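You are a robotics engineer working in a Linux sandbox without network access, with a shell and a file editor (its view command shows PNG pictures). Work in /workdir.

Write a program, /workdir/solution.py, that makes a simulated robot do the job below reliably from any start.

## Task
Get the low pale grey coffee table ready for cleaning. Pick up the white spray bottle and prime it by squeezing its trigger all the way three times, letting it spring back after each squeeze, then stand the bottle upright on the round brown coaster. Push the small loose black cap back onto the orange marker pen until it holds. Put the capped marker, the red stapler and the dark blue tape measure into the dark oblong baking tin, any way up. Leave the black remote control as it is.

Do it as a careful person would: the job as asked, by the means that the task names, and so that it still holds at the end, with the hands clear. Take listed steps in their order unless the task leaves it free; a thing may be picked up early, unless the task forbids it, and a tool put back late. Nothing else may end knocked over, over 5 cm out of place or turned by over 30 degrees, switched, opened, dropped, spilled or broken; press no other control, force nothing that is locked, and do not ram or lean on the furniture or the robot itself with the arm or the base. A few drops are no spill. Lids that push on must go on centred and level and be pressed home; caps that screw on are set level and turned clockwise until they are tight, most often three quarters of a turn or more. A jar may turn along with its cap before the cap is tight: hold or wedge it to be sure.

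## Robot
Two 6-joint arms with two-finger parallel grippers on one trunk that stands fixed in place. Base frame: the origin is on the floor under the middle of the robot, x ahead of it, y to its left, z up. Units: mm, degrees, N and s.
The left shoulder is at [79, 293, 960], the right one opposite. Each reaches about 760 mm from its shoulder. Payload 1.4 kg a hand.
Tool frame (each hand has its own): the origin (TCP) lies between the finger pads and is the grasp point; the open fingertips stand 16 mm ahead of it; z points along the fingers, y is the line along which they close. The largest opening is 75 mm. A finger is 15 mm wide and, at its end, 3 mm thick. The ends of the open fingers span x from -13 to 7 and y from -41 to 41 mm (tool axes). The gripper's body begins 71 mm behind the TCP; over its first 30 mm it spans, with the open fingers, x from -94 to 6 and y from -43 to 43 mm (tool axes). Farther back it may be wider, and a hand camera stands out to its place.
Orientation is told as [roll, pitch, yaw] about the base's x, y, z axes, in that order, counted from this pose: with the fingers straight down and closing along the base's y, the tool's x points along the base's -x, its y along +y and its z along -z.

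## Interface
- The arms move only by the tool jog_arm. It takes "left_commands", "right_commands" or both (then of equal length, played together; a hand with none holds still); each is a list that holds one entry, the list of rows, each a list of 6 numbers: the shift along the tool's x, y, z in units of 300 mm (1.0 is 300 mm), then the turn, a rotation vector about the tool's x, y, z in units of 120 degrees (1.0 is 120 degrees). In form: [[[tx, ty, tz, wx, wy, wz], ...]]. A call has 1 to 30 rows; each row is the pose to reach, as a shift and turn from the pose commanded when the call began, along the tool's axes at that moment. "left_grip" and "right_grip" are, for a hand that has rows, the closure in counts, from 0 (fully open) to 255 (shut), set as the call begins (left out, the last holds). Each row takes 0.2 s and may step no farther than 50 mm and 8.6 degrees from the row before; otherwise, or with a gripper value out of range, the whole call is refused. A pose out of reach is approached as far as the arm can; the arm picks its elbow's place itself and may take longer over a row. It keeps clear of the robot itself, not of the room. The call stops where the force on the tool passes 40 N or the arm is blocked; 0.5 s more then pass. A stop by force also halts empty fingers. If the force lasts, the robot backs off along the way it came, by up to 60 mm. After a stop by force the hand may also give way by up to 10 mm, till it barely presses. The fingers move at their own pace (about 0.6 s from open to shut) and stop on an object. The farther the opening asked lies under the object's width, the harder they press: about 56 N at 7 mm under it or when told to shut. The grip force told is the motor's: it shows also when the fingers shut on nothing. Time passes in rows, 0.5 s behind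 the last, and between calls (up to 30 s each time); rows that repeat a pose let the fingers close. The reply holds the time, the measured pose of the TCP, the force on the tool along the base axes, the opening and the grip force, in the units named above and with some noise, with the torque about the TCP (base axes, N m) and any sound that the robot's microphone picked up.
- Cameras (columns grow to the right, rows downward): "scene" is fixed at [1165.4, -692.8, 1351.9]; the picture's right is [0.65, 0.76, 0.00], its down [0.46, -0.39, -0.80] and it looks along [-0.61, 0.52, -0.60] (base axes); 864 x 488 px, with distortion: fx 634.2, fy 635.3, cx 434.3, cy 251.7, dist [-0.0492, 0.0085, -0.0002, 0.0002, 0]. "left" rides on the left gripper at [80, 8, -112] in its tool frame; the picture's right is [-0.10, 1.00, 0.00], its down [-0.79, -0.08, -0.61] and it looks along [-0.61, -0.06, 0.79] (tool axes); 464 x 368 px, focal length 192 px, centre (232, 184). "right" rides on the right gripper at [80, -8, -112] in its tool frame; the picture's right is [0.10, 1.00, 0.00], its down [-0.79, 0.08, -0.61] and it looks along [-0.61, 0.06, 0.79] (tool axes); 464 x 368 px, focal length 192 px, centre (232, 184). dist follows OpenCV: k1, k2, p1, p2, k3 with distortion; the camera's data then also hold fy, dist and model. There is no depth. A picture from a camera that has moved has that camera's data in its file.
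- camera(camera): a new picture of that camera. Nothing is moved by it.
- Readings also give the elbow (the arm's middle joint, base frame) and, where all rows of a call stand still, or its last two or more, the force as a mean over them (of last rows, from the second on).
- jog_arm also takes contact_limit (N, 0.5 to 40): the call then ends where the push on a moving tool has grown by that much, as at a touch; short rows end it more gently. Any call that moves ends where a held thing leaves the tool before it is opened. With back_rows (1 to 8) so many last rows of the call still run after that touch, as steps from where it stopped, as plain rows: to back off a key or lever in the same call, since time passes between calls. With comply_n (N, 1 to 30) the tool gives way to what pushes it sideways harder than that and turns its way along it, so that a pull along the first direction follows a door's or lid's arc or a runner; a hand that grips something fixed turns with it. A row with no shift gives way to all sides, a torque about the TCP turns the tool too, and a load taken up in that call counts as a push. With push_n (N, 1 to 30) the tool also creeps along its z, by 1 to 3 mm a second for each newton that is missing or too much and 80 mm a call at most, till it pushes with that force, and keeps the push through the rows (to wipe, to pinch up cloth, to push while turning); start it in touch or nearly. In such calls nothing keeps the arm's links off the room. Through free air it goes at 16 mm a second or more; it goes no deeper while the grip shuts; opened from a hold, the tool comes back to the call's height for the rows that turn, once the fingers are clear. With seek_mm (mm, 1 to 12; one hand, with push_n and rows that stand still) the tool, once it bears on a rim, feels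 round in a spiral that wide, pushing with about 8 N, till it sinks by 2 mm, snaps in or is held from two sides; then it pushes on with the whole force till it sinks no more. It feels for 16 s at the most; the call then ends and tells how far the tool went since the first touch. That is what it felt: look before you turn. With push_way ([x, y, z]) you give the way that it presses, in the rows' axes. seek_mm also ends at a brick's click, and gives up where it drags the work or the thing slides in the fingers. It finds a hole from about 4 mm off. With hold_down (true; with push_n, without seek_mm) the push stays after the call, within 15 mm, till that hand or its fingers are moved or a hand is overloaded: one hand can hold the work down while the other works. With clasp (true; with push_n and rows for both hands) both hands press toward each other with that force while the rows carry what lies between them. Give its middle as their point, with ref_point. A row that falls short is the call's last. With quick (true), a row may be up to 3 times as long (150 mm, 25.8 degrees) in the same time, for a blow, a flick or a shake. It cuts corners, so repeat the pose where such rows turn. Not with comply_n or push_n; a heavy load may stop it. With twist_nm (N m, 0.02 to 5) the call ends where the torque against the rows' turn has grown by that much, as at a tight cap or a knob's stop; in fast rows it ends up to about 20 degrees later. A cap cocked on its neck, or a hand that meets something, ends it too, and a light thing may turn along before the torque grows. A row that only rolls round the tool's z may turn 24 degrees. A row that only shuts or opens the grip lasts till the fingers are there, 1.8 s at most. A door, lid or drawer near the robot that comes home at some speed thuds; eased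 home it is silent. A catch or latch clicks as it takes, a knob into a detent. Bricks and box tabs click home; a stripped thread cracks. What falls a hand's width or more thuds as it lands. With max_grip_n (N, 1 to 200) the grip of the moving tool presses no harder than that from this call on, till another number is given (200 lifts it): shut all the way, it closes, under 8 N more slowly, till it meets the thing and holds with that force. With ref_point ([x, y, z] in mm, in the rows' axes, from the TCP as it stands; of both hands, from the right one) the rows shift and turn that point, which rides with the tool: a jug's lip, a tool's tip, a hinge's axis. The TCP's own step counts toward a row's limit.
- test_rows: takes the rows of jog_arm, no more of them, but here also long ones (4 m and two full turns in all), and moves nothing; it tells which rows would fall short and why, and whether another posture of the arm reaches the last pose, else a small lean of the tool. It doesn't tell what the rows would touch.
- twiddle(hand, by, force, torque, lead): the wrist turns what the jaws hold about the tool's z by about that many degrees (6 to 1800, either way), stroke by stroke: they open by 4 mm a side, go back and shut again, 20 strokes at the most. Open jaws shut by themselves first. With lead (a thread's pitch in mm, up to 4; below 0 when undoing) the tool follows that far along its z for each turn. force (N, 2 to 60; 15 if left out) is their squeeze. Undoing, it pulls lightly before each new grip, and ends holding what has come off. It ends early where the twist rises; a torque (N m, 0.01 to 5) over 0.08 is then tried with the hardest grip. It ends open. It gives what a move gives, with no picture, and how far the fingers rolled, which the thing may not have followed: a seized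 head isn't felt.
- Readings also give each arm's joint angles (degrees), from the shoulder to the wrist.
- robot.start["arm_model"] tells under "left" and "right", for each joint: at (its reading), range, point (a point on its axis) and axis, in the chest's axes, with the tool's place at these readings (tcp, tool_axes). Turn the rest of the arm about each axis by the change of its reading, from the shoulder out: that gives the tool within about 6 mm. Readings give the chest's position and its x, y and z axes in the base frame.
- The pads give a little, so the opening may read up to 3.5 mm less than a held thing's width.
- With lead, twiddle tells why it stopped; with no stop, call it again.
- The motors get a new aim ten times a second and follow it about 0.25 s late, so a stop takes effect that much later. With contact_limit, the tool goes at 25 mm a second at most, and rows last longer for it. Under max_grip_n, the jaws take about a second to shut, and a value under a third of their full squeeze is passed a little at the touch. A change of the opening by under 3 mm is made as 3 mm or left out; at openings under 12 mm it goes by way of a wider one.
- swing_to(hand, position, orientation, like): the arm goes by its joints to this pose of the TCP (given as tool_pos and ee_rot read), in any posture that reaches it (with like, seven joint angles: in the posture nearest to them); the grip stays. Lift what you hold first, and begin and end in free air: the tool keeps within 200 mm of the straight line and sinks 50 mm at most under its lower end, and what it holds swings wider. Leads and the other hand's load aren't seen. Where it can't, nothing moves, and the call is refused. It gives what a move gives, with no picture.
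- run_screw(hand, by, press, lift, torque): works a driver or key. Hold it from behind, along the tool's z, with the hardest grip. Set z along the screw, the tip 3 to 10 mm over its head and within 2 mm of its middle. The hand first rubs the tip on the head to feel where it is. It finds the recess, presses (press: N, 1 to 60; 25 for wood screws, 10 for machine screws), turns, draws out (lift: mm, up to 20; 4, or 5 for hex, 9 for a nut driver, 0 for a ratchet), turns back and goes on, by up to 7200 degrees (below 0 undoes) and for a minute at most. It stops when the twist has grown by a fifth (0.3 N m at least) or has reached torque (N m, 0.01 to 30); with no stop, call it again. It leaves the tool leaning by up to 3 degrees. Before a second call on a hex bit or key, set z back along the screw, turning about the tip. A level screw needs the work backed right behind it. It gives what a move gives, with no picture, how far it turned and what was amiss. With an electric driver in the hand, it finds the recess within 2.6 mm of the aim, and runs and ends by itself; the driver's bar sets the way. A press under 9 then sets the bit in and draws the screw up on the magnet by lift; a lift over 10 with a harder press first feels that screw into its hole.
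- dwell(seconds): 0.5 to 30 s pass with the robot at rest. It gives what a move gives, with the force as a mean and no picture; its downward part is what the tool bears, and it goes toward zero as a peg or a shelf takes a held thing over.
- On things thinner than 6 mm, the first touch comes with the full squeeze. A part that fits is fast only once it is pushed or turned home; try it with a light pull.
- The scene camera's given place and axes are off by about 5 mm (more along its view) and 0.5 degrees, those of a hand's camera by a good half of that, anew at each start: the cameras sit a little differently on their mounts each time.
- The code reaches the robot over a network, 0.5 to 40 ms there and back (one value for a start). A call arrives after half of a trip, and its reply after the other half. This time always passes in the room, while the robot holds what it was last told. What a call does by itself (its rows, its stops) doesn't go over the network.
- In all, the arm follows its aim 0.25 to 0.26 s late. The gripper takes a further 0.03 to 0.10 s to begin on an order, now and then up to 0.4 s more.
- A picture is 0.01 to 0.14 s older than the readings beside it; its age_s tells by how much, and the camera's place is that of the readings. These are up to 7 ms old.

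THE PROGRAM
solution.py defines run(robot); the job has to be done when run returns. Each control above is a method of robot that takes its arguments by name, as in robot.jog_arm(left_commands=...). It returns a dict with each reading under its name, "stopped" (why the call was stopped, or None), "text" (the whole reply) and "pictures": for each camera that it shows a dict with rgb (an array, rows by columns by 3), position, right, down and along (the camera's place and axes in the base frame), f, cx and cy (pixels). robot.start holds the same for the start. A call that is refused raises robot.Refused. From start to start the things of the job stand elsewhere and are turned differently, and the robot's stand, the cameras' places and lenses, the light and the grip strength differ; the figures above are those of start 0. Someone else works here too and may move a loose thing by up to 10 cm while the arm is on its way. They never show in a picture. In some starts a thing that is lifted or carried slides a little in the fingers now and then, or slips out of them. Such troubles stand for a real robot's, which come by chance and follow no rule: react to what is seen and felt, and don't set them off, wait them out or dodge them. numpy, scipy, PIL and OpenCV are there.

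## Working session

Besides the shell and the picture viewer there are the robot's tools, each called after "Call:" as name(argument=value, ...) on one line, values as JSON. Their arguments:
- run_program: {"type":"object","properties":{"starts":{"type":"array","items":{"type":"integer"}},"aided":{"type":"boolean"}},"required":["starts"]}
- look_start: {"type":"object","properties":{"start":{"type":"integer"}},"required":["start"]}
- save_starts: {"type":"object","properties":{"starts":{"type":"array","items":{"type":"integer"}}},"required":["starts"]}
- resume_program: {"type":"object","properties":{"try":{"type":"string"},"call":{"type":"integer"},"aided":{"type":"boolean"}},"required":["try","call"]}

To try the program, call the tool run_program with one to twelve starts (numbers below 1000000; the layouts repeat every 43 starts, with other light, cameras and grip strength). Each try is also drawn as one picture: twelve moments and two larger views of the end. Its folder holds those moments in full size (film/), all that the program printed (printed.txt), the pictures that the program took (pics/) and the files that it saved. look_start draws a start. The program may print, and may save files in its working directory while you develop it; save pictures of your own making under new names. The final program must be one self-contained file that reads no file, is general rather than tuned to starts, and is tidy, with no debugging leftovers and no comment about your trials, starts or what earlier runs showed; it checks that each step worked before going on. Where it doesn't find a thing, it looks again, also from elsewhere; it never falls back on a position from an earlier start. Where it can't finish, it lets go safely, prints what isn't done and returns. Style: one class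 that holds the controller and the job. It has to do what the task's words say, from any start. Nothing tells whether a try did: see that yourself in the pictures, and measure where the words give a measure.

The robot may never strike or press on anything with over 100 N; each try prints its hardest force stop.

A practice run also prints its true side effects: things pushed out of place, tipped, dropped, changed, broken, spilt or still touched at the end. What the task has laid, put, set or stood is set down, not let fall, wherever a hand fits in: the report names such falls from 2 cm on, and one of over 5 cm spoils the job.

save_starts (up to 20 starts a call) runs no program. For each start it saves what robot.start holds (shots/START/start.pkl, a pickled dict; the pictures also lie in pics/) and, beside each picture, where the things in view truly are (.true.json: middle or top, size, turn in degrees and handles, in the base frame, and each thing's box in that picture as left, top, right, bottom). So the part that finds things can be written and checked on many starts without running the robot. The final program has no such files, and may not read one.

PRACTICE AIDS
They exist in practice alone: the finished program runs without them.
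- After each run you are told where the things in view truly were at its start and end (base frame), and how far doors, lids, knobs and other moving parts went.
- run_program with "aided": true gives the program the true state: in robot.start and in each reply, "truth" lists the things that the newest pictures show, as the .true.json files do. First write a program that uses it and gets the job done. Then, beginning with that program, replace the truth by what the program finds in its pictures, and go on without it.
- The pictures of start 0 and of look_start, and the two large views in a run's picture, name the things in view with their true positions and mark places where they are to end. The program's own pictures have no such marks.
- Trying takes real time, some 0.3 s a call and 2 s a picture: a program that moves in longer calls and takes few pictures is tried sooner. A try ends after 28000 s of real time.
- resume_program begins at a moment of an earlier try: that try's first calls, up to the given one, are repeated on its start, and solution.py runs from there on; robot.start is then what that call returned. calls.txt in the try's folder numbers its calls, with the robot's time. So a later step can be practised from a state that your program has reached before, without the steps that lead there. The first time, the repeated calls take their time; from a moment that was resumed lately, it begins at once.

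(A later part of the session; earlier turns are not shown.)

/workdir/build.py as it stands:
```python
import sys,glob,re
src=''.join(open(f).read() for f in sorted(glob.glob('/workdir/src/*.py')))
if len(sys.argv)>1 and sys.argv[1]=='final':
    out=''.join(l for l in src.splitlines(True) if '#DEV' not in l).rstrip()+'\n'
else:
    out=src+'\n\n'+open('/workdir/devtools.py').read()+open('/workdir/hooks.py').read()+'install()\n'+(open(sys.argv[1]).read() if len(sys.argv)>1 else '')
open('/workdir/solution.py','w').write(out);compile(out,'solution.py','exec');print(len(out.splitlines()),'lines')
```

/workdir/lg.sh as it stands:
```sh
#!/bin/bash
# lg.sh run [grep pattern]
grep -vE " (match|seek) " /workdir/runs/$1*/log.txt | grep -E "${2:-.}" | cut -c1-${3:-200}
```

```bash
cd /workdir && sed -i '/SHOW(self, self.picture(hand), "rake/d' src/i_cap.py && timeout 100 python ends2.py 050 1 && ./lg.sh 050 "TROUBLE|fall short|rake " 250 | sed 's/.workdir.runs.050_//'; awk '$1>140 && $1<290' runs/050_start204/log.txt | grep -v "match\|nib" | cut -c1-150
```

```text
start204/log.txt:  89.8 right hand would fall short: row 1, 2, 3, 4 (row 1: joint 4 at its end (1 is at the shoulder); short by 7.0 mm and 5.0 degrees; another posture of the arm reaches the last pose)
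start204/log.txt:  89.8 TROUBLE the arm can't follow its path [('prime_bottle', 2023), ('move', 1347), ('drive', 1234), ('send', 1202)]
start204/log.txt: 195.8 rake left 3.05 (array([  77.92,  -24.57, -107.45,  620.22,   70.97,  484.44]), array([-22.92, 129.99,   0.  ]), array([-17.95, 111.21,  39.7 , -17.32,   5.37, -63.17]))
start204/log.txt: 260.9 TROUBLE the fingers didn't get round the cap [('cap_pen', 2375), ('fetch_pen_and_cap', 2170), ('fetch', 1910), ('take', 1783), ('grasp', 1768)]
start204/log.txt: 267.8 TROUBLE the hand has no room [('cap_pen', 2375), ('fetch_pen_and_cap', 2170), ('fetch', 1910), ('take', 1783), ('grasp', 1762), ('check_way', 1730)]
start73/log.txt:  67.4 TROUBLE the bottle was not where it had been [('prime_bottle', 2015), ('fetch', 1910), ('take', 1783), ('grasp', 1761), ('confirm', 1719)]
start73/log.txt:  75.9 TROUBLE the hand has no room [('prime_bottle', 2015), ('fetch', 1910), ('take', 1783), ('grasp', 1762), ('check_way', 1730)]
start77/log.txt: 165.8 TROUBLE the pen has been moved [('cap_pen', 2375), ('fetch_pen_and_cap', 2170), ('fetch', 1910), ('take', 1783), ('grasp', 1761), ('confirm', 1723)]
start80/log.txt: 225.4 left hand would fall short: row 4, 5 (row 4: the arm would meet the other arm; short by 3.0 mm and 3.0 degrees; another posture of the arm reaches the last pose)
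start81/log.txt: 187.6 TROUBLE a pose is out of reach [('cap_pen', 2379), ('line_up', 2292), ('line', 1247)]
start81/log.txt: 253.8 TROUBLE the pen has been moved [('cap_pen', 2375), ('fetch_pen_and_cap', 2170), ('fetch', 1910), ('take', 1783), ('grasp', 1761), ('confirm', 1723)]
 140.6 glide left 3.6 0.6
 140.6 CHECKPOINT standbottle call 103
 144.9 PIC 24 scene
 144.9 PIC 25 right
 160.8 PIC 26 scene
 160.8 PIC 27 right
 162.5 glide right 1.4 0.3
 164.3 lay bottle right off [ 0.    0.01  0.04  0.97  0.99 -0.63]
 169.2 glide right 2.3 0.2
 169.2 PIC 28 right
 169.2 PIC 29 scene
 169.2 CHECKPOINT cappen call 123
 169.2 ready cap inf
 169.2 ready pen 5.85
 187.3 PIC 30 left
 189.2 glide left 1.8 0.8
 189.2 PIC 31 left
 190.9 glide left 0.9 0.2
 192.7 take pen left off [ 0.48  0.22  0.17  0.48 -2.5   0.4 ] grip [-170.    0.  -59.  -10.    0.   20.]
 193.8 width 12.7 13.6 49.5
 195.8 glide left 3.4 0.9
 195.8 PIC 32 left
 195.8 PIC 33 scene
 195.8 PIC 34 left
 195.8 rake left 3.05 (array([  77.92,  -24.57, -107.45,  620.22,   70.97,  484.44]), array([-22.92, 129.99,   0.  ]), array([-17.95, 111.21,  39.7 , 
 199.9 PIC 35 scene
 199.9 PIC 36 left
 199.9 PIC 37 left
 202.1 glide left 2.0 0.4
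 203.9 PIC 38 left
 210.0 PIC 39 left
 212.2 glide left 2.2 0.4
 212.2 PIC 40 left
 220.5 PIC 41 scene
 220.5 PIC 42 left
 222.2 glide left 1.2 0.4
 224.2 lay pen left off [-0.13  0.05  0.21 -0.28  3.12  3.17]
 228.9 glide left 1.1 0.2
 228.9 ready cap 1.76
 228.9 ready pen 1.88
 228.9 ready cap 1.76
 228.9 ready pen 1.88
 238.8 PIC 43 right
 240.8 glide right 2.8 0.2
 240.8 PIC 44 right
 242.5 glide right 2.8 0.2
 243.7 glide right 1.7 0.2
 245.4 take pen right off [ 0.06  0.    0.26  1.73 -0.22  0.64] grip [  0.  80.   0. -12.   0. -35.]
 246.6 width 12.7 13.6 50.0
 248.6 glide right 2.0 0.3
 248.6 PIC 45 right
 248.6 ready cap 1.68
 255.6 PIC 46 left
 257.5 glide left 1.2 0.3
 257.5 PIC 47 left
 259.1 glide left 1.3 0.1
 260.9 take cap left off [ 0.05  0.66  0.1  10.49  0.64  0.02] grip [  0. 128.   0.   0.   0.  10.]
 260.9 TROUBLE the fingers didn't get round the cap [('cap_pen', 2375), ('fetch_pen_and_cap', 2170), ('fetch', 1910), ('take', 1783), ('grasp', 1768)]
 263.5 PIC 48 scene
 263.5 ready cap 3.87
 263.5 ready cap 3.87
 267.8 PIC 49 left
 267.8 TROUBLE the hand has no room [('cap_pen', 2375), ('fetch_pen_and_cap', 2170), ('fetch', 1910), ('take', 1783), ('grasp', 1762), ('check_way', 1
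 267.8 PIC 50 scene
 267.8 ready cap 3.9
 267.8 ready cap 3.9
 271.6 PIC 51 left
 273.6 glide left 2.6 0.6
 273.6 PIC 52 left
 275.3 glide left 1.5 0.2
 277.1 take cap left off [-0.01  0.24  0.01 -1.15 -0.3  -0.33] grip [ 17. 127.  -8.   0.   0.  10.]
 278.4 width 12.5 14 49.9
 280.6 glide left 2.8 0.5
 280.6 PIC 53 left
 280.6 mating plan 6.91 (1.0, array([ -3.33,  57.88,  87.33,  55.1 , -34.86, -80.08]), array([-46.36,  64.98,  92.92, -36.33,   6.45, -90.09]))
```

View /workdir/v/o.jpg

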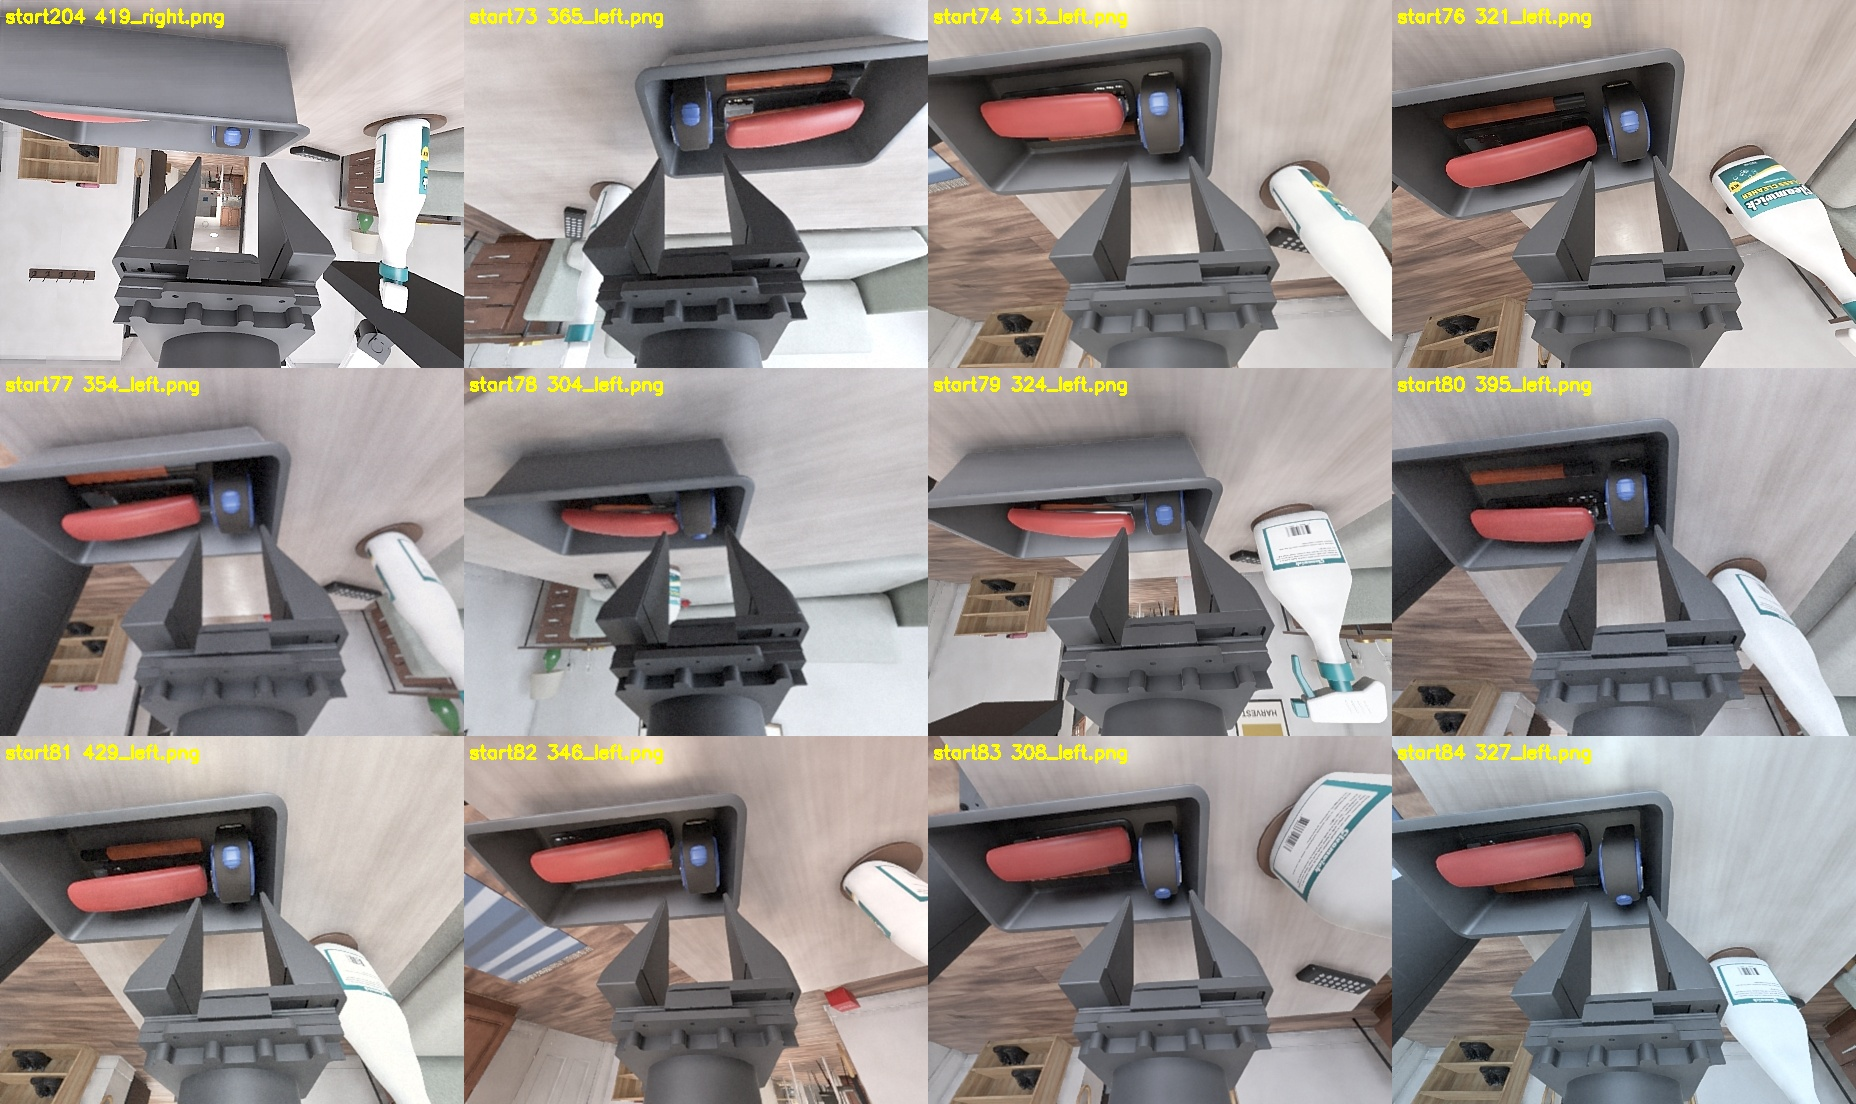

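```bash
cd /workdir && python build.py
```

```text
2617 lines
```

Call:
run_program(starts=[860,861,862,863,864,865,866,867,868,869,870,871])

```text
start 860: the program ran to its end; ended at 339 s after 280 calls; force stops 0; side effects: none; picture: runs/051_start860/film.png
truly, at the start (base frame, mm): spray bottle middle [669.0, 140.0, 587.0], turned -7.0 degrees; spray bottle trigger middle [632.0, 145.0, 677.0], turned to -0.0 degrees (shut 0.0, open 20.0); coaster middle [640.0, 18.0, 455.0], turned -101.0 degrees; marker pen middle [437.0, -119.0, 459.0], turned 107.0 degrees; loaf tin middle [430.0, 41.0, 487.0], turned 0.0 degrees; stapler middle [357.0, -350.0, 468.0], turned 6.0 degrees; tape measure middle [286.0, 206.0, 485.0], turned -143.0 degrees; marker cap middle [320.0, -68.0, 467.0], turned 0.0 degrees; coffee table middle [505.0, 182.0, 225.0], turned 0.0 degrees; stapler arm middle [358.0, -350.0, 493.0], turned to -0.0 degrees (shut 0.0, open 9.0)
truly, at the end (base frame, mm): spray bottle middle [632.0, 7.0, 593.0], turned -5.0 degrees; spray bottle trigger middle [596.0, 11.0, 683.0], turned to -0.0 degrees (shut 0.0, open 20.0); coaster middle [640.0, 18.0, 455.0], turned -101.0 degrees; marker pen middle [401.0, 54.0, 463.0], turned 89.0 degrees; loaf tin middle [430.0, 41.0, 487.0], turned 0.0 degrees; stapler middle [402.0, 25.0, 472.0], turned 0.0 degrees; tape measure middle [507.0, 37.0, 489.0], turned 91.0 degrees
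truly, parts that move: spray bottle trigger turns from 0 (shut) to 20 (open) degrees: -0 at the start, -0 to 20 on the way, -0 at the end; stapler arm turns from 0 (shut) to 9 (open) degrees: -0 at the start, -0 to -0 on the way, -0 at the end
The job is done.

start 861: the program ran to its end; ended at 332 s after 291 calls; force stops 0; side effects: none; picture: runs/051_start861/film.png
truly, at the start (base frame, mm): spray bottle middle [663.0, 106.0, 587.0], turned 90.0 degrees; spray bottle trigger middle [663.0, 70.0, 677.0], turned to -0.0 degrees (shut 0.0, open 20.0); coaster middle [625.0, -50.0, 455.0], turned 42.0 degrees; marker pen middle [435.0, -101.0, 459.0], turned 107.0 degrees; loaf tin middle [379.0, 117.0, 487.0], turned 179.0 degrees; stapler middle [281.0, -224.0, 468.0], turned -130.0 degrees; tape measure middle [367.0, 331.0, 485.0], turned -54.0 degrees; marker cap middle [318.0, -50.0, 467.0], turned 0.0 degrees; stapler arm middle [280.0, -225.0, 493.0], turned to -0.0 degrees (shut 0.0, open 9.0); coffee table middle [503.0, 200.0, 225.0], turned 0.0 degrees
truly, at the end (base frame, mm): spray bottle middle [626.0, -50.0, 593.0], turned 115.0 degrees; spray bottle trigger middle [641.0, -84.0, 683.0], turned to -0.0 degrees (shut 0.0, open 20.0); coaster middle [625.0, -50.0, 455.0], turned 42.0 degrees; marker pen middle [350.0, 141.0, 463.0], turned 92.0 degrees; loaf tin middle [379.0, 117.0, 487.0], turned 179.0 degrees; stapler middle [356.0, 101.0, 472.0], turned 180.0 degrees; tape measure middle [458.0, 110.0, 489.0], turned -90.0 degrees
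truly, parts that move: spray bottle trigger turns from 0 (shut) to 20 (open) degrees: -0 at the start, -0 to 20 on the way, -0 at the end; stapler arm turns from 0 (shut) to 9 (open) degrees: -0 at the start, -0 to -0 on the way, -0 at the end
The job is done.

start 862: the program ran to its end; ended at 402 s after 348 calls; force stops 0; side effects: none; picture: runs/051_start862/film.png
truly, at the start (base frame, mm): spray bottle middle [596.0, 307.0, 587.0], turned -153.0 degrees; spray bottle trigger middle [629.0, 324.0, 677.0], turned to -0.0 degrees (shut 0.0, open 20.0); coaster middle [579.0, 104.0, 455.0], turned 100.0 degrees; marker pen middle [387.0, 43.0, 459.0], turned 107.0 degrees; loaf tin middle [368.0, 201.0, 487.0], turned 176.0 degrees; stapler middle [414.0, -63.0, 468.0], turned -145.0 degrees; tape measure middle [434.0, 334.0, 485.0], turned 52.0 degrees; marker cap middle [270.0, 94.0, 467.0], turned 0.0 degrees; stapler arm middle [413.0, -64.0, 493.0], turned to -0.0 degrees (shut 0.0, open 9.0); coffee table middle [455.0, 344.0, 225.0], turned 0.0 degrees
truly, at the end (base frame, mm): spray bottle middle [578.0, 106.0, 593.0], turned 153.0 degrees; spray bottle trigger middle [611.0, 90.0, 683.0], turned to -0.0 degrees (shut 0.0, open 20.0); coaster middle [579.0, 104.0, 455.0], turned 100.0 degrees; marker pen middle [261.0, 267.0, 463.0], turned -94.0 degrees; loaf tin middle [285.0, 246.0, 487.0], turned 176.0 degrees; stapler middle [266.0, 229.0, 472.0], turned 177.0 degrees; tape measure middle [365.0, 238.0, 489.0], turned 86.0 degrees; coffee table middle [455.0, 344.0, 225.0], turned 0.0 degrees; marker cap middle [320.0, 263.0, 463.0], turned 86.0 degrees; stapler arm middle [264.0, 229.0, 497.0], turned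 to -0.0 degrees (shut 0.0, open 9.0)
truly, parts that move: spray bottle trigger turns from 0 (shut) to 20 (open) degrees: -0 at the start, -0 to 20 on the way, -0 at the end; stapler arm turns from 0 (shut) to 9 (open) degrees: -0 at the start, -0 to 1.1 on the way, -0 at the end
Mishaps: the tin was not where it had been
The job is done.

start 863: the program ran to its end; ended at 520 s after 422 calls; force stops 0; side effects: none; picture: runs/051_start863/film.png
truly, at the start (base frame, mm): spray bottle middle [262.0, -67.0, 587.0], turned 24.0 degrees; spray bottle trigger middle [228.0, -82.0, 677.0], turned to -0.0 degrees (shut 0.0, open 20.0); coaster middle [315.0, 50.0, 455.0], turned -173.0 degrees; marker pen middle [479.0, 101.0, 459.0], turned -73.0 degrees; loaf tin middle [526.0, -116.0, 487.0], turned -84.0 degrees; stapler middle [647.0, 227.0, 468.0], turned -102.0 degrees; tape measure middle [403.0, -305.0, 485.0], turned 81.0 degrees; marker cap middle [596.0, 50.0, 467.0], turned 180.0 degrees; remote control middle [221.0, 250.0, 461.0], turned -120.0 degrees; stapler arm middle [647.0, 225.0, 493.0], turned to -0.0 degrees (shut 0.0, open 9.0); coffee table middle [411.0, -200.0, 225.0], turned 180.0 degrees
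truly, at the end (base frame, mm): spray bottle middle [320.0, 46.0, 593.0], turned 0.0 degrees; spray bottle trigger middle [283.0, 46.0, 683.0], turned to -0.0 degrees (shut 0.0, open 20.0); coaster middle [315.0, 50.0, 455.0], turned -173.0 degrees; marker pen middle [560.0, -124.0, 463.0], turned -172.0 degrees; loaf tin middle [526.0, -116.0, 487.0], turned -84.0 degrees; stapler middle [520.0, -141.0, 472.0], turned 96.0 degrees; tape measure middle [520.0, -34.0, 489.0], turned 6.0 degrees
truly, parts that move: spray bottle trigger turns from 0 (shut) to 20 (open) degrees: -0 at the start, -0 to 20 on the way, -0 at the end; stapler arm turns from 0 (shut) to 9 (open) degrees: -0 at the start, -0 to -0 on the way, -0 at the end
Mishaps: the stapler has been moved
The job is done.

start 864: the program ran to its end; ended at 389 s after 337 calls; force stops 0; side effects: none; picture: runs/051_start864/film.png
truly, at the start (base frame, mm): spray bottle middle [699.0, 135.0, 587.0], turned 83.0 degrees; spray bottle trigger middle [694.0, 98.0, 677.0], turned to -0.0 degrees (shut 0.0, open 20.0); coaster middle [635.0, -84.0, 455.0], turned 158.0 degrees; marker pen middle [437.0, -85.0, 459.0], turned 108.0 degrees; loaf tin middle [418.0, 147.0, 487.0], turned -174.0 degrees; stapler middle [474.0, -182.0, 468.0], turned -165.0 degrees; tape measure middle [394.0, 288.0, 485.0], turned 132.0 degrees; stapler arm middle [473.0, -182.0, 493.0], turned to -0.0 degrees (shut 0.0, open 9.0); marker cap middle [320.0, -34.0, 467.0], turned 0.0 degrees; coffee table middle [505.0, 216.0, 225.0], turned 0.0 degrees; remote control middle [695.0, -234.0, 461.0], turned 60.0 degrees
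truly, at the end (base frame, mm): spray bottle middle [635.0, -81.0, 593.0], turned 19.0 degrees; spray bottle trigger middle [601.0, -93.0, 683.0], turned to -0.0 degrees (shut 0.0, open 20.0); coaster middle [635.0, -84.0, 455.0], turned 158.0 degrees; marker pen middle [442.0, 126.0, 463.0], turned -83.0 degrees; loaf tin middle [418.0, 147.0, 487.0], turned -174.0 degrees; stapler middle [441.0, 168.0, 472.0], turned -176.0 degrees; tape measure middle [341.0, 133.0, 489.0], turned 97.0 degrees
truly, parts that move: spray bottle trigger turns from 0 (shut) to 20 (open) degrees: -0 at the start, -0 to 20 on the way, -0 at the end; stapler arm turns from 0 (shut) to 9 (open) degrees: -0 at the start, -0 to -0 on the way, -0 at the end
The job is done.

start 865: the program ran to its end; ended at 390 s after 329 calls; force stops 0; side effects: loaf tin was pushed out of place; picture: runs/051_start865/film.png
truly, at the start (base frame, mm): spray bottle middle [520.0, -4.0, 587.0], turned -70.0 degrees; spray bottle trigger middle [508.0, 31.0, 677.0], turned to -0.0 degrees (shut 0.0, open 20.0); coaster middle [511.0, -157.0, 455.0], turned -49.0 degrees; marker pen middle [348.0, -151.0, 459.0], turned 107.0 degrees; loaf tin middle [318.0, 40.0, 487.0], turned -91.0 degrees; stapler middle [279.0, -274.0, 468.0], turned 96.0 degrees; tape measure middle [325.0, 207.0, 485.0], turned 161.0 degrees; stapler arm middle [279.0, -273.0, 493.0], turned to -0.0 degrees (shut 0.0, open 9.0); remote control middle [606.0, -300.0, 461.0], turned 60.0 degrees; coffee table middle [416.0, 150.0, 225.0], turned 0.0 degrees; marker cap middle [231.0, -100.0, 467.0], turned 0.0 degrees
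truly, at the end (base frame, mm): spray bottle middle [508.0, -162.0, 593.0], turned -58.0 degrees; spray bottle trigger middle [489.0, -131.0, 683.0], turned to -0.0 degrees (shut 0.0, open 20.0); coaster middle [511.0, -157.0, 455.0], turned -49.0 degrees; marker pen middle [346.0, -38.0, 463.0], turned 14.0 degrees; loaf tin middle [359.0, -8.0, 487.0], turned -76.0 degrees; stapler middle [378.0, -33.0, 472.0], turned 103.0 degrees; tape measure middle [340.0, 63.0, 489.0], turned -167.0 degrees
truly, parts that move: spray bottle trigger turns from 0 (shut) to 20 (open) degrees: -0 at the start, -0 to 20 on the way, -0 at the end; stapler arm turns from 0 (shut) to 9 (open) degrees: -0 at the start, -0 to -0 on the way, -0 at the end
The job is done.

start 866: the program ran to its end; ended at 378 s after 330 calls; force stops 0; side effects: none; picture: runs/051_start866/film.png
truly, at the start (base frame, mm): spray bottle middle [685.0, 166.0, 587.0], turned 59.0 degrees; spray bottle trigger middle [666.0, 135.0, 677.0], turned to -0.0 degrees (shut 0.0, open 20.0); coaster middle [622.0, -32.0, 455.0], turned -72.0 degrees; marker pen middle [437.0, -57.0, 459.0], turned 107.0 degrees; loaf tin middle [421.0, 215.0, 487.0], turned 161.0 degrees; stapler middle [275.0, -228.0, 468.0], turned 70.0 degrees; tape measure middle [345.0, 390.0, 485.0], turned 12.0 degrees; coffee table middle [505.0, 244.0, 225.0], turned 0.0 degrees; stapler arm middle [275.0, -227.0, 493.0], turned to -0.0 degrees (shut 0.0, open 9.0); marker cap middle [320.0, -6.0, 467.0], turned 0.0 degrees
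truly, at the end (base frame, mm): spray bottle middle [625.0, -39.0, 593.0], turned -4.0 degrees; spray bottle trigger middle [588.0, -37.0, 683.0], turned to -0.0 degrees (shut 0.0, open 20.0); coaster middle [622.0, -32.0, 455.0], turned -73.0 degrees; marker pen middle [402.0, 237.0, 463.0], turned 71.0 degrees; loaf tin middle [422.0, 214.0, 487.0], turned 161.0 degrees; stapler middle [396.0, 206.0, 472.0], turned -19.0 degrees; tape measure middle [501.0, 188.0, 489.0], turned 72.0 degrees; stapler arm middle [397.0, 205.0, 497.0], turned to -0.0 degrees (shut 0.0, open 9.0)
truly, parts that move: spray bottle trigger turns from 0 (shut) to 20 (open) degrees: -0 at the start, -0 to 20 on the way, -0 at the end; stapler arm turns from 0 (shut) to 9 (open) degrees: -0 at the start, -0 to -0 on the way, -0 at the end
The job is done.

start 867: the program ran to its end; ended at 345 s after 295 calls; force stops 0; side effects: none; picture: runs/051_start867/film.png
truly, at the start (base frame, mm): spray bottle middle [646.0, 237.0, 587.0], turned -16.0 degrees; spray bottle trigger middle [610.0, 247.0, 677.0], turned to -0.0 degrees (shut 0.0, open 20.0); coaster middle [658.0, 10.0, 455.0], turned -165.0 degrees; marker pen middle [441.0, -51.0, 459.0], turned 107.0 degrees; loaf tin middle [423.0, 123.0, 487.0], turned 16.0 degrees; stapler middle [285.0, -254.0, 468.0], turned 134.0 degrees; tape measure middle [481.0, 317.0, 485.0], turned 42.0 degrees; marker cap middle [324.0, 0.0, 467.0], turned 0.0 degrees; coffee table middle [509.0, 250.0, 225.0], turned 0.0 degrees; stapler arm middle [284.0, -253.0, 493.0], turned to -0.0 degrees (shut 0.0, open 9.0)
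truly, at the end (base frame, mm): spray bottle middle [653.0, 9.0, 593.0], turned -24.0 degrees; spray bottle trigger middle [619.0, 24.0, 683.0], turned to -0.0 degrees (shut 0.0, open 20.0); coaster middle [658.0, 10.0, 455.0], turned -165.0 degrees; marker pen middle [386.0, 130.0, 463.0], turned -74.0 degrees; loaf tin middle [424.0, 124.0, 487.0], turned 16.0 degrees; stapler middle [407.0, 106.0, 472.0], turned -163.0 degrees; tape measure middle [505.0, 141.0, 489.0], turned -73.0 degrees
truly, parts that move: spray bottle trigger turns from 0 (shut) to 20 (open) degrees: -0 at the start, -0 to 20 on the way, -0 at the end; stapler arm turns from 0 (shut) to 9 (open) degrees: -0 at the start, -0 to -0 on the way, -0 at the end
Mishaps: the stapler has been moved
The job is done.

start 868: the program ran to its end; ended at 346 s after 296 calls; force stops 0; side effects: none; picture: runs/051_start868/film.png
truly, at the start (base frame, mm): spray bottle middle [653.0, 146.0, 587.0], turned -34.0 degrees; spray bottle trigger middle [623.0, 167.0, 677.0], turned to -0.0 degrees (shut 0.0, open 20.0); coaster middle [654.0, -38.0, 455.0], turned 98.0 degrees; marker pen middle [387.0, -76.0, 459.0], turned 108.0 degrees; loaf tin middle [352.0, 84.0, 487.0], turned -179.0 degrees; stapler middle [350.0, -280.0, 468.0], turned -76.0 degrees; tape measure middle [435.0, 299.0, 485.0], turned -13.0 degrees; coffee table middle [455.0, 225.0, 225.0], turned 0.0 degrees; stapler arm middle [350.0, -281.0, 493.0], turned to -0.0 degrees (shut 0.0, open 9.0); marker cap middle [270.0, -25.0, 467.0], turned 0.0 degrees; remote control middle [645.0, -225.0, 461.0], turned 60.0 degrees
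truly, at the end (base frame, mm): spray bottle middle [666.0, -42.0, 593.0], turned -1.0 degrees; spray bottle trigger middle [630.0, -42.0, 683.0], turned to -0.0 degrees (shut 0.0, open 20.0); coaster middle [654.0, -38.0, 455.0], turned 97.0 degrees; marker pen middle [329.0, 104.0, 463.0], turned 90.0 degrees; loaf tin middle [352.0, 84.0, 487.0], turned -179.0 degrees; stapler middle [326.0, 65.0, 472.0], turned 1.0 degrees; tape measure middle [426.0, 81.0, 489.0], turned -88.0 degrees
truly, parts that move: spray bottle trigger turns from 0 (shut) to 20 (open) degrees: -0 at the start, -0 to 20 on the way, -0 at the end; stapler arm turns from 0 (shut) to 9 (open) degrees: -0 at the start, -0 to -0 on the way, -0 at the end
Mishaps: the pen has been moved
The job is done.

start 869: the program ran to its end; ended at 446 s after 389 calls; force stops 0; side effects: none; picture: runs/051_start869/film.png
truly, at the start (base frame, mm): spray bottle middle [629.0, 199.0, 587.0], turned -30.0 degrees; spray bottle trigger middle [597.0, 218.0, 677.0], turned to -0.0 degrees (shut 0.0, open 20.0); coaster middle [655.0, 0.0, 455.0], turned -89.0 degrees; marker pen middle [438.0, -1.0, 459.0], turned 107.0 degrees; loaf tin middle [415.0, 161.0, 487.0], turned -11.0 degrees; stapler middle [307.0, -213.0, 468.0], turned -9.0 degrees; tape measure middle [368.0, 317.0, 485.0], turned 91.0 degrees; coffee table middle [506.0, 300.0, 225.0], turned 0.0 degrees; marker cap middle [321.0, 50.0, 467.0], turned 0.0 degrees; stapler arm middle [308.0, -213.0, 493.0], turned to -0.0 degrees (shut 0.0, open 9.0)
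truly, at the end (base frame, mm): spray bottle middle [654.0, -1.0, 593.0], turned -26.0 degrees; marker pen middle [434.0, 139.0, 463.0], turned -100.0 degrees; loaf tin middle [415.0, 161.0, 487.0], turned -11.0 degrees; stapler middle [446.0, 170.0, 472.0], turned -12.0 degrees; tape measure middle [345.0, 174.0, 489.0], turned 79.0 degrees
truly, parts that move: spray bottle trigger turns from 0 (shut) to 20 (open) degrees: -0 at the start, -0 to 20 on the way, -0 at the end; stapler arm turns from 0 (shut) to 9 (open) degrees: -0 at the start, -0 to -0 on the way, -0 at the end
Mishaps: the hand has no room
The job is done.

start 870: the program ran to its end; ended at 357 s after 313 calls; force stops 0; side effects: none; picture: runs/051_start870/film.png
truly, at the start (base frame, mm): spray bottle middle [567.0, 146.0, 587.0], turned 56.0 degrees; spray bottle trigger middle [546.0, 115.0, 677.0], turned to -0.0 degrees (shut 0.0, open 20.0); coaster middle [651.0, -26.0, 455.0], turned 26.0 degrees; marker pen middle [387.0, -79.0, 459.0], turned 107.0 degrees; loaf tin middle [358.0, 156.0, 487.0], turned -73.0 degrees; stapler middle [342.0, -325.0, 468.0], turned 84.0 degrees; tape measure middle [345.0, 351.0, 485.0], turned -22.0 degrees; marker cap middle [270.0, -28.0, 467.0], turned 0.0 degrees; stapler arm middle [342.0, -324.0, 493.0], turned to -0.0 degrees (shut 0.0, open 9.0); coffee table middle [455.0, 222.0, 225.0], turned 0.0 degrees; remote control middle [645.0, -228.0, 461.0], turned 60.0 degrees
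truly, at the end (base frame, mm): spray bottle middle [657.0, -23.0, 593.0], turned 1.0 degrees; spray bottle trigger middle [620.0, -24.0, 683.0], turned to -0.0 degrees (shut 0.0, open 20.0); coaster middle [651.0, -26.0, 455.0], turned 26.0 degrees; marker pen middle [365.0, 185.0, 463.0], turned 17.0 degrees; loaf tin middle [358.0, 156.0, 487.0], turned -73.0 degrees; stapler middle [335.0, 176.0, 472.0], turned -74.0 degrees; tape measure middle [383.0, 81.0, 489.0], turned 16.0 degrees
truly, parts that move: spray bottle trigger turns from 0 (shut) to 20 (open) degrees: -0 at the start, -0 to 20 on the way, -0 at the end; stapler arm turns from 0 (shut) to 9 (open) degrees: -0 at the start, -0 to -0 on the way, -0 at the end
The job is done.

start 871: the program ran to its end; ended at 405 s after 347 calls; force stops 0; side effects: none; picture: runs/051_start871/film.png
truly, at the start (base frame, mm): spray bottle middle [572.0, 9.0, 587.0], turned 64.0 degrees; spray bottle trigger middle [556.0, -24.0, 677.0], turned to -0.0 degrees (shut 0.0, open 20.0); coaster middle [600.0, -134.0, 455.0], turned -1.0 degrees; marker pen middle [348.0, -151.0, 459.0], turned 108.0 degrees; loaf tin middle [301.0, 12.0, 487.0], turned 169.0 degrees; stapler middle [313.0, -308.0, 468.0], turned -5.0 degrees; tape measure middle [397.0, 210.0, 485.0], turned 90.0 degrees; stapler arm middle [314.0, -308.0, 493.0], turned to -0.0 degrees (shut 0.0, open 9.0); coffee table middle [416.0, 150.0, 225.0], turned 0.0 degrees; marker cap middle [231.0, -100.0, 467.0], turned 0.0 degrees; remote control middle [606.0, -300.0, 461.0], turned 60.0 degrees
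truly, at the end (base frame, mm): spray bottle middle [604.0, -127.0, 593.0], turned -4.0 degrees; coaster middle [600.0, -134.0, 455.0], turned -1.0 degrees; marker pen middle [268.0, -3.0, 463.0], turned 79.0 degrees; loaf tin middle [301.0, 13.0, 487.0], turned 169.0 degrees; stapler middle [282.0, 30.0, 472.0], turned -9.0 degrees; tape measure middle [378.0, -7.0, 489.0], turned 79.0 degrees
truly, parts that move: spray bottle trigger turns from 0 (shut) to 20 (open) degrees: -0 at the start, -0 to 20 on the way, -0 at the end; stapler arm turns from 0 (shut) to 9 (open) degrees: -0 at the start, -0 to -0 on the way, -0 at the end
The job is done.
```

View /workdir/runs/051_start865/film.png

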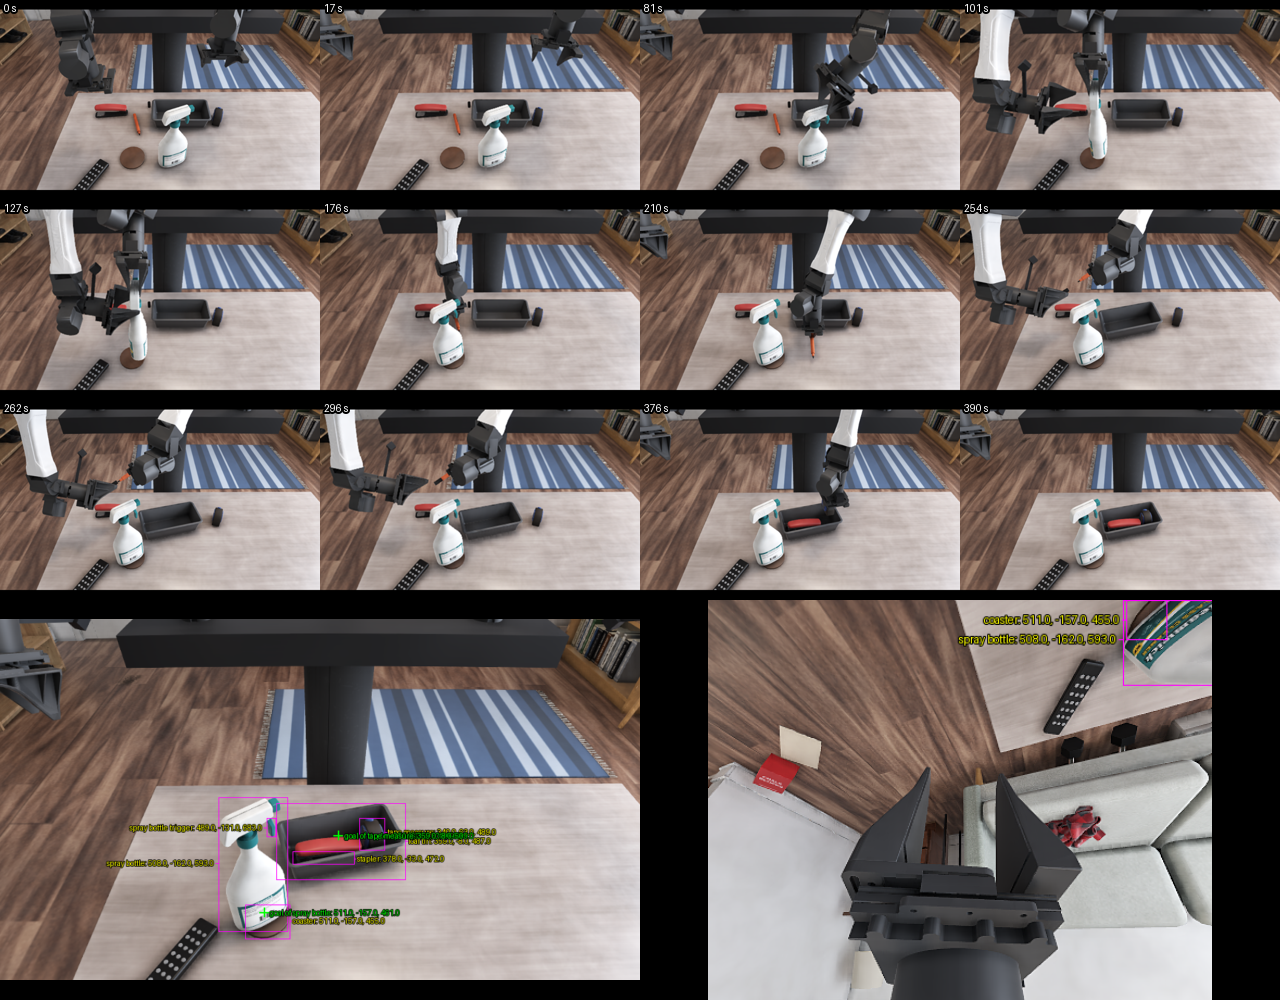

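```bash
cd /workdir && awk '$1>36' runs/051_start865/log.txt | grep "tin\|PIC\|CHECK\|take\|lay \|glide\|relay\|ready\|mating" | grep -v "tin None" | cut -c1-130 | awk '{printf "%s | ", $0} /CHECK/{print ""}' | sed 's/  */ /g' | cut -c1-3500
```

```text
 68.2 match left tin (0.98, 0.73, 4.3) | 68.2 PIC 47 left | 68.2 ready bottle 2.51 | 79.4 PIC 48 left | 81.2 glide left 2.7 0.2 | 81.2 PIC 49 left | 82.9 glide left 0.9 0.1 | 84.6 take bottle left off [-0.19 0.02 -0.13 -0.85 0.83 0.01] grip [ 0. 134. 0. 0. 0. 254.] | 89.2 glide left 3.3 0.4 | 89.2 PIC 50 left | 95.7 match scene tin (0.88, 1.0, 0.5) | 95.7 PIC 51 scene | 95.7 PIC 52 left | 97.2 glide left 4.1 0.6 | 101.2 match right tin (0.78, 0.64, 1.4) | 101.2 PIC 53 right | 103.5 glide right 0.4 0.4 | 103.5 match right tin (0.86, 0.51, 0.4) | 103.5 PIC 54 right | 105.6 glide right 2.5 0.5 | 106.7 glide right 1.1 0.4 | 112.5 match right tin (0.9, 0.53, 0.2) | 112.5 PIC 55 right | 113.7 glide right 1.2 0.2 | 119.6 match right tin (0.96, 0.54, 0.2) | 119.6 PIC 56 right | 120.8 glide right 0.4 0.3 | 128.8 glide right 2.7 0.3 | 128.8 CHECKPOINT standbottle call 94 | 
 132.9 match scene tin (0.92, 1.0, 0.3) | 132.9 PIC 57 scene | 132.9 PIC 58 left | 136.8 match scene tin (0.92, 1.0, 0.2) | 136.8 PIC 59 scene | 136.8 PIC 60 left | 138.4 glide left 2.9 0.4 | 140.3 lay bottle left off [-0.07 -0.85 0.17 -6.36 1.84 -1.13] | 146.3 glide left 1.7 0.4 | 146.3 PIC 61 left | 146.3 CHECKPOINT cappen call 112 | 
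 146.3 ready cap 1.5 | 146.3 ready pen inf | 166.4 match right tin (0.92, 0.58, 1.8) | 166.4 PIC 62 right | 168.2 glide right 1.4 0.4 | 168.2 PIC 63 right | 169.9 glide right 1.7 0.5 | 171.6 take pen right off [ 0.16 0.38 -0.01 0.9 -0.56 -0.41] grip [ 0. 70. 0. -12. 0. -22.] | 174.6 glide right 2.6 0.3 | 174.6 PIC 64 right | 174.6 relay pen 5.2 | 180.3 match scene tin (0.61, 0.34, 0.0) | 180.3 match scene tin (0.61, 0.34, 0.0) | 180.3 PIC 65 scene | 180.3 PIC 66 right | 181.9 glide right 1.5 0.3 | 183.8 lay pen right off [-0.21 -0.12 0.23 -2.16 2.16 0.93] | 188.2 glide right 2.7 0.6 | 188.2 PIC 67 right | 188.2 ready pen 2.08 | 188.2 ready cap 4.21 | 188.2 ready pen 2.08 | 200.1 PIC 68 left | 202.0 glide left 3.2 0.2 | 203.1 glide left 1.2 0.3 | 203.1 PIC 69 left | 204.7 glide left 1.7 0.0 | 206.4 take pen left off [-0.01 0.14 -0.03 0.58 -0.2 0.62] grip [ 0. 70. 0. -12. 0. -35.] | 209.5 glide left 1.0 0.2 | 209.5 PIC 70 left | 209.5 match scene tin (1.0, 0.36, 0.1) | 209.5 PIC 71 scene | 209.5 PIC 72 left | 209.5 ready cap 4.16 | 226.5 PIC 73 right | 228.3 glide right 3.0 0.7 | 228.3 PIC 74 right | 230.0 glide right 2.0 0.4 | 231.3 glide right 0.3 0.1 | 233.2 take cap right off [ 0.43 0.03 -0.16 -1.55 -2.71 -0.17] grip [-100. 100. 43. 0. 0. 10.] | 236.0 glide right 3.4 0.3 | 236.0 PIC 75 right | 236.0 mating plan 5.18 (-0.0, array([-43.84, 77.9 , 54.32, 46.04, 55.89, -8.93]), array([-11.31, 79.84, 89.83, 50.7 , -57 | 247.3 match scene tin (0.0, 1.0, 0.0) | 247.3 match scene tin (0.0, 1.0, 0.0) | 247.3 match scene tin (0.95, 1.0, 35.9) | 247.3 seek scene tin 0.82 (array([364., -11., 452.]), 103) | 247.3 match scene tin (0.86, 1.0, 0.2) | 247.3 PIC 76 scene | 247.3 PIC 77 left | 253.3 match scene tin (0.87, 1.0, 0.1) | 253.3 match right tin (0.65, 0.73, 0.8) | 253.3 PIC 78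 scene | 253.3 PIC 79 right | 253.3 CHECKPOINT faced call 192 | 
 253.3 match scene tin (0.91, 1.0, 0.1) | 253.3 PIC 80 scene | 253.3 match left tin (0.5, 0.16, 0.1) | 253.3 match left tin (0.5, 0.16, 0.1) | 253.3 PIC 81 left | 253.3 match right tin (0.66, 0.72, 0.2) | 253.3 PIC 82 right | 256.2 match scene tin (0.93, 1.0, 0.1) | 256.2 PIC 83 scene | 256.2 match left tin (0.57, 0.16, 0.1) | 256.2 match left tin (0.57, 0.16, 0.1) | 256.2 PIC 84 left | 256.2 match right tin (0.62, 0.63, 0.6) | 256.2 match right tin (0.61, 0.63, 0.2) | 256.2 PIC 85 right | 258.1 match scene tin (0.91, 0.99, 0.1) | 258.1 PIC 86 scene | 258.1 match left tin (0.43, 0.16, 0.1) | 258.1 match left tin (0.43, 0.16, 0.1) | 258.1 PIC 87 left | 258.1 match right tin (0.61, 0.53, 0.6) | 258.1 match right tin (0.63, 0.6, 0.2) | 258.1 PIC 88 right | 259.9 match scene tin (0.93, 0.99, 0.1) | 259.9 PIC 89 scene | 259.9 match left tin (0.43, 0.16, 0.1) | 259.9 match left tin (0.43, 0.16, 0.1) | 259.9 PIC 90 left | 259.9 match right tin (0.61, 0.6, 0.3) | 259.9 match right tin (0.62, 0.61, 0.2) | 259.9 PIC 91 right | 261.8 match scene tin (0.93, 0.99, 0.1) | 261.8 PIC 92 scene | 261.8 match left tin (0.5, 0.16, 0.1) | 261.8 match left tin (0.5, 0.16, 0.1) | 261.8 PIC 93 left | 261.8 match right tin (0.56, 0.43, 0.4) | 261.8 match right tin (0.62, 0.59, 0.2) | 261.8 PIC 94 right | 263.7 match scene tin (0.94, 0.99, 0.1) | 263.7 PIC 95 scene | 263.7 match left tin (0.5, 0.16, 0.1) | 263.7 match left tin (0.5, 0.16, 0.1) | 263.7 PIC 96 left | 263.7 match right tin (0.65, 0.63, 0.9) | 263.7 PIC 97 right | 265.6 match scene tin (0.93, 0.99, 0.1) | 265.6 PIC 98 scene | 265.6 match left tin (0.71, 0.16, 0.2) | 265.6 match left tin (0.71, 0.16, 0.2) | 265.6 PIC 99 left | 265.6 match right tin (0.52, 0.47, 0.1) | 265.6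 match right tin (0.58, 0.53, 0.1) | 265.6 PIC 100 right | 295.7 glide right 2.6 0.6 | 295.7 match right tin (0.69, 0.83, 0.3) | 295.7 PIC 101 right | 295.7 CHECKPOINT putmarker call 246 | 
 308.3 match scene tin (0.85, 0.74, 0.0) | 308.3 match left tin (0.94, 0.34, 1.6) | 308.3 PIC 102 scene | 308.3 PIC 103 left | 310.6 glide left 2.1 0.4 | 313.1 lay marker left off [-0.17 -0.44 0.1 -4.86 2.59 -1.27] | 317.5 glide left 1.0 0.5 | 317.5 match left tin (0.47, 0.71, 1.5) | 317.5 match left tin (0.45, 0.71, 0.6) | 317.5 PIC 104 left | 317.5 CHECKPOINT putstapler call 262 | 
 317.5 ready stapler 2.84 | 329.2 match right tin (0.62, 0.14, 0.3) | 329.2 match right tin (0.31, 0.14, 0.1) | 329.2 PIC 105 right | 331.0 glide right 3.6 0.4 | 332.1 glide right 1.3 0.2 | 332.1 PIC 106 right | 333.9 glide right 1.0 0.4 | 335.6 take stapler right off [-0.08 0.12 -0.13 0.04 -0.19 0.31] grip [ 0. 170. 0. 0. 0. 44.] | 338.7 glide right 2.3 0.0 | 338.7 PIC 107 right | 343.3 match scene tin (0.92, 0.74, 0.0) | 343.3 match right tin (0.89, 0.5, 1.4) | 343.3 PIC 108 scene | 343.3 PIC 109 right | 346.3 glide right 1.2 0.3 | 348.8 lay stapler right off [-0.27 0.47 -0.09 -0.79 -0.21 -2.8 ] | 353.2 glide right 0.8 0.2 | 353.2 match right tin (0.51, 0.67, 1.5) | 353.2 PIC 110 right | 353.2 CHECKPOINT puttape call 294 | 
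 353.2 ready tape 1.64 | 364.4 match left tin (0.93, 0.62, 3.9) | 364.4 PIC 111 left | 366.2 glide left 2.4 0.7 | 366.2 match left tin (0.89, 0.3, 0.7) | 366.2 PIC 112 left | 367.8 glide left 1.3 0.3 | 369.5 take tape left off [-0.16 -0.19 -0.31 0.03 1.19 -0.31] grip [-180. 0. 0. 0. 0. 44.] | 373.1 glide left 1.8 0.2 | 373.1 match left tin (0.85, 0.23, 0.3) | 373.1 match left tin (0.85, 0.23, 0.3) | 373.1 PIC 113 left | 376.4 match scene tin (0.82, 0.61, 0.0) | 376.4 match left tin (0.98, 0.73, 3.7) | 376.4 PIC 114 scene | 376.4 PIC 115 left | 379.0 glide left 1.7 0.2 | 381.5 lay tape left off [-0.46 0.66 0.34 -0.5 -1.23 -5.18] | 385.8 glide left 1.9 0.1 | 385.8 match left tin (0.95, 0.77, 4.7) | 385.8 PIC 116 left | 385.8 CHECKPOINT leavebottle call 326 | 
 389.5 match scene tin (0.82, 0.69, 0.0) | 389.5 PIC 117 scene | 
```

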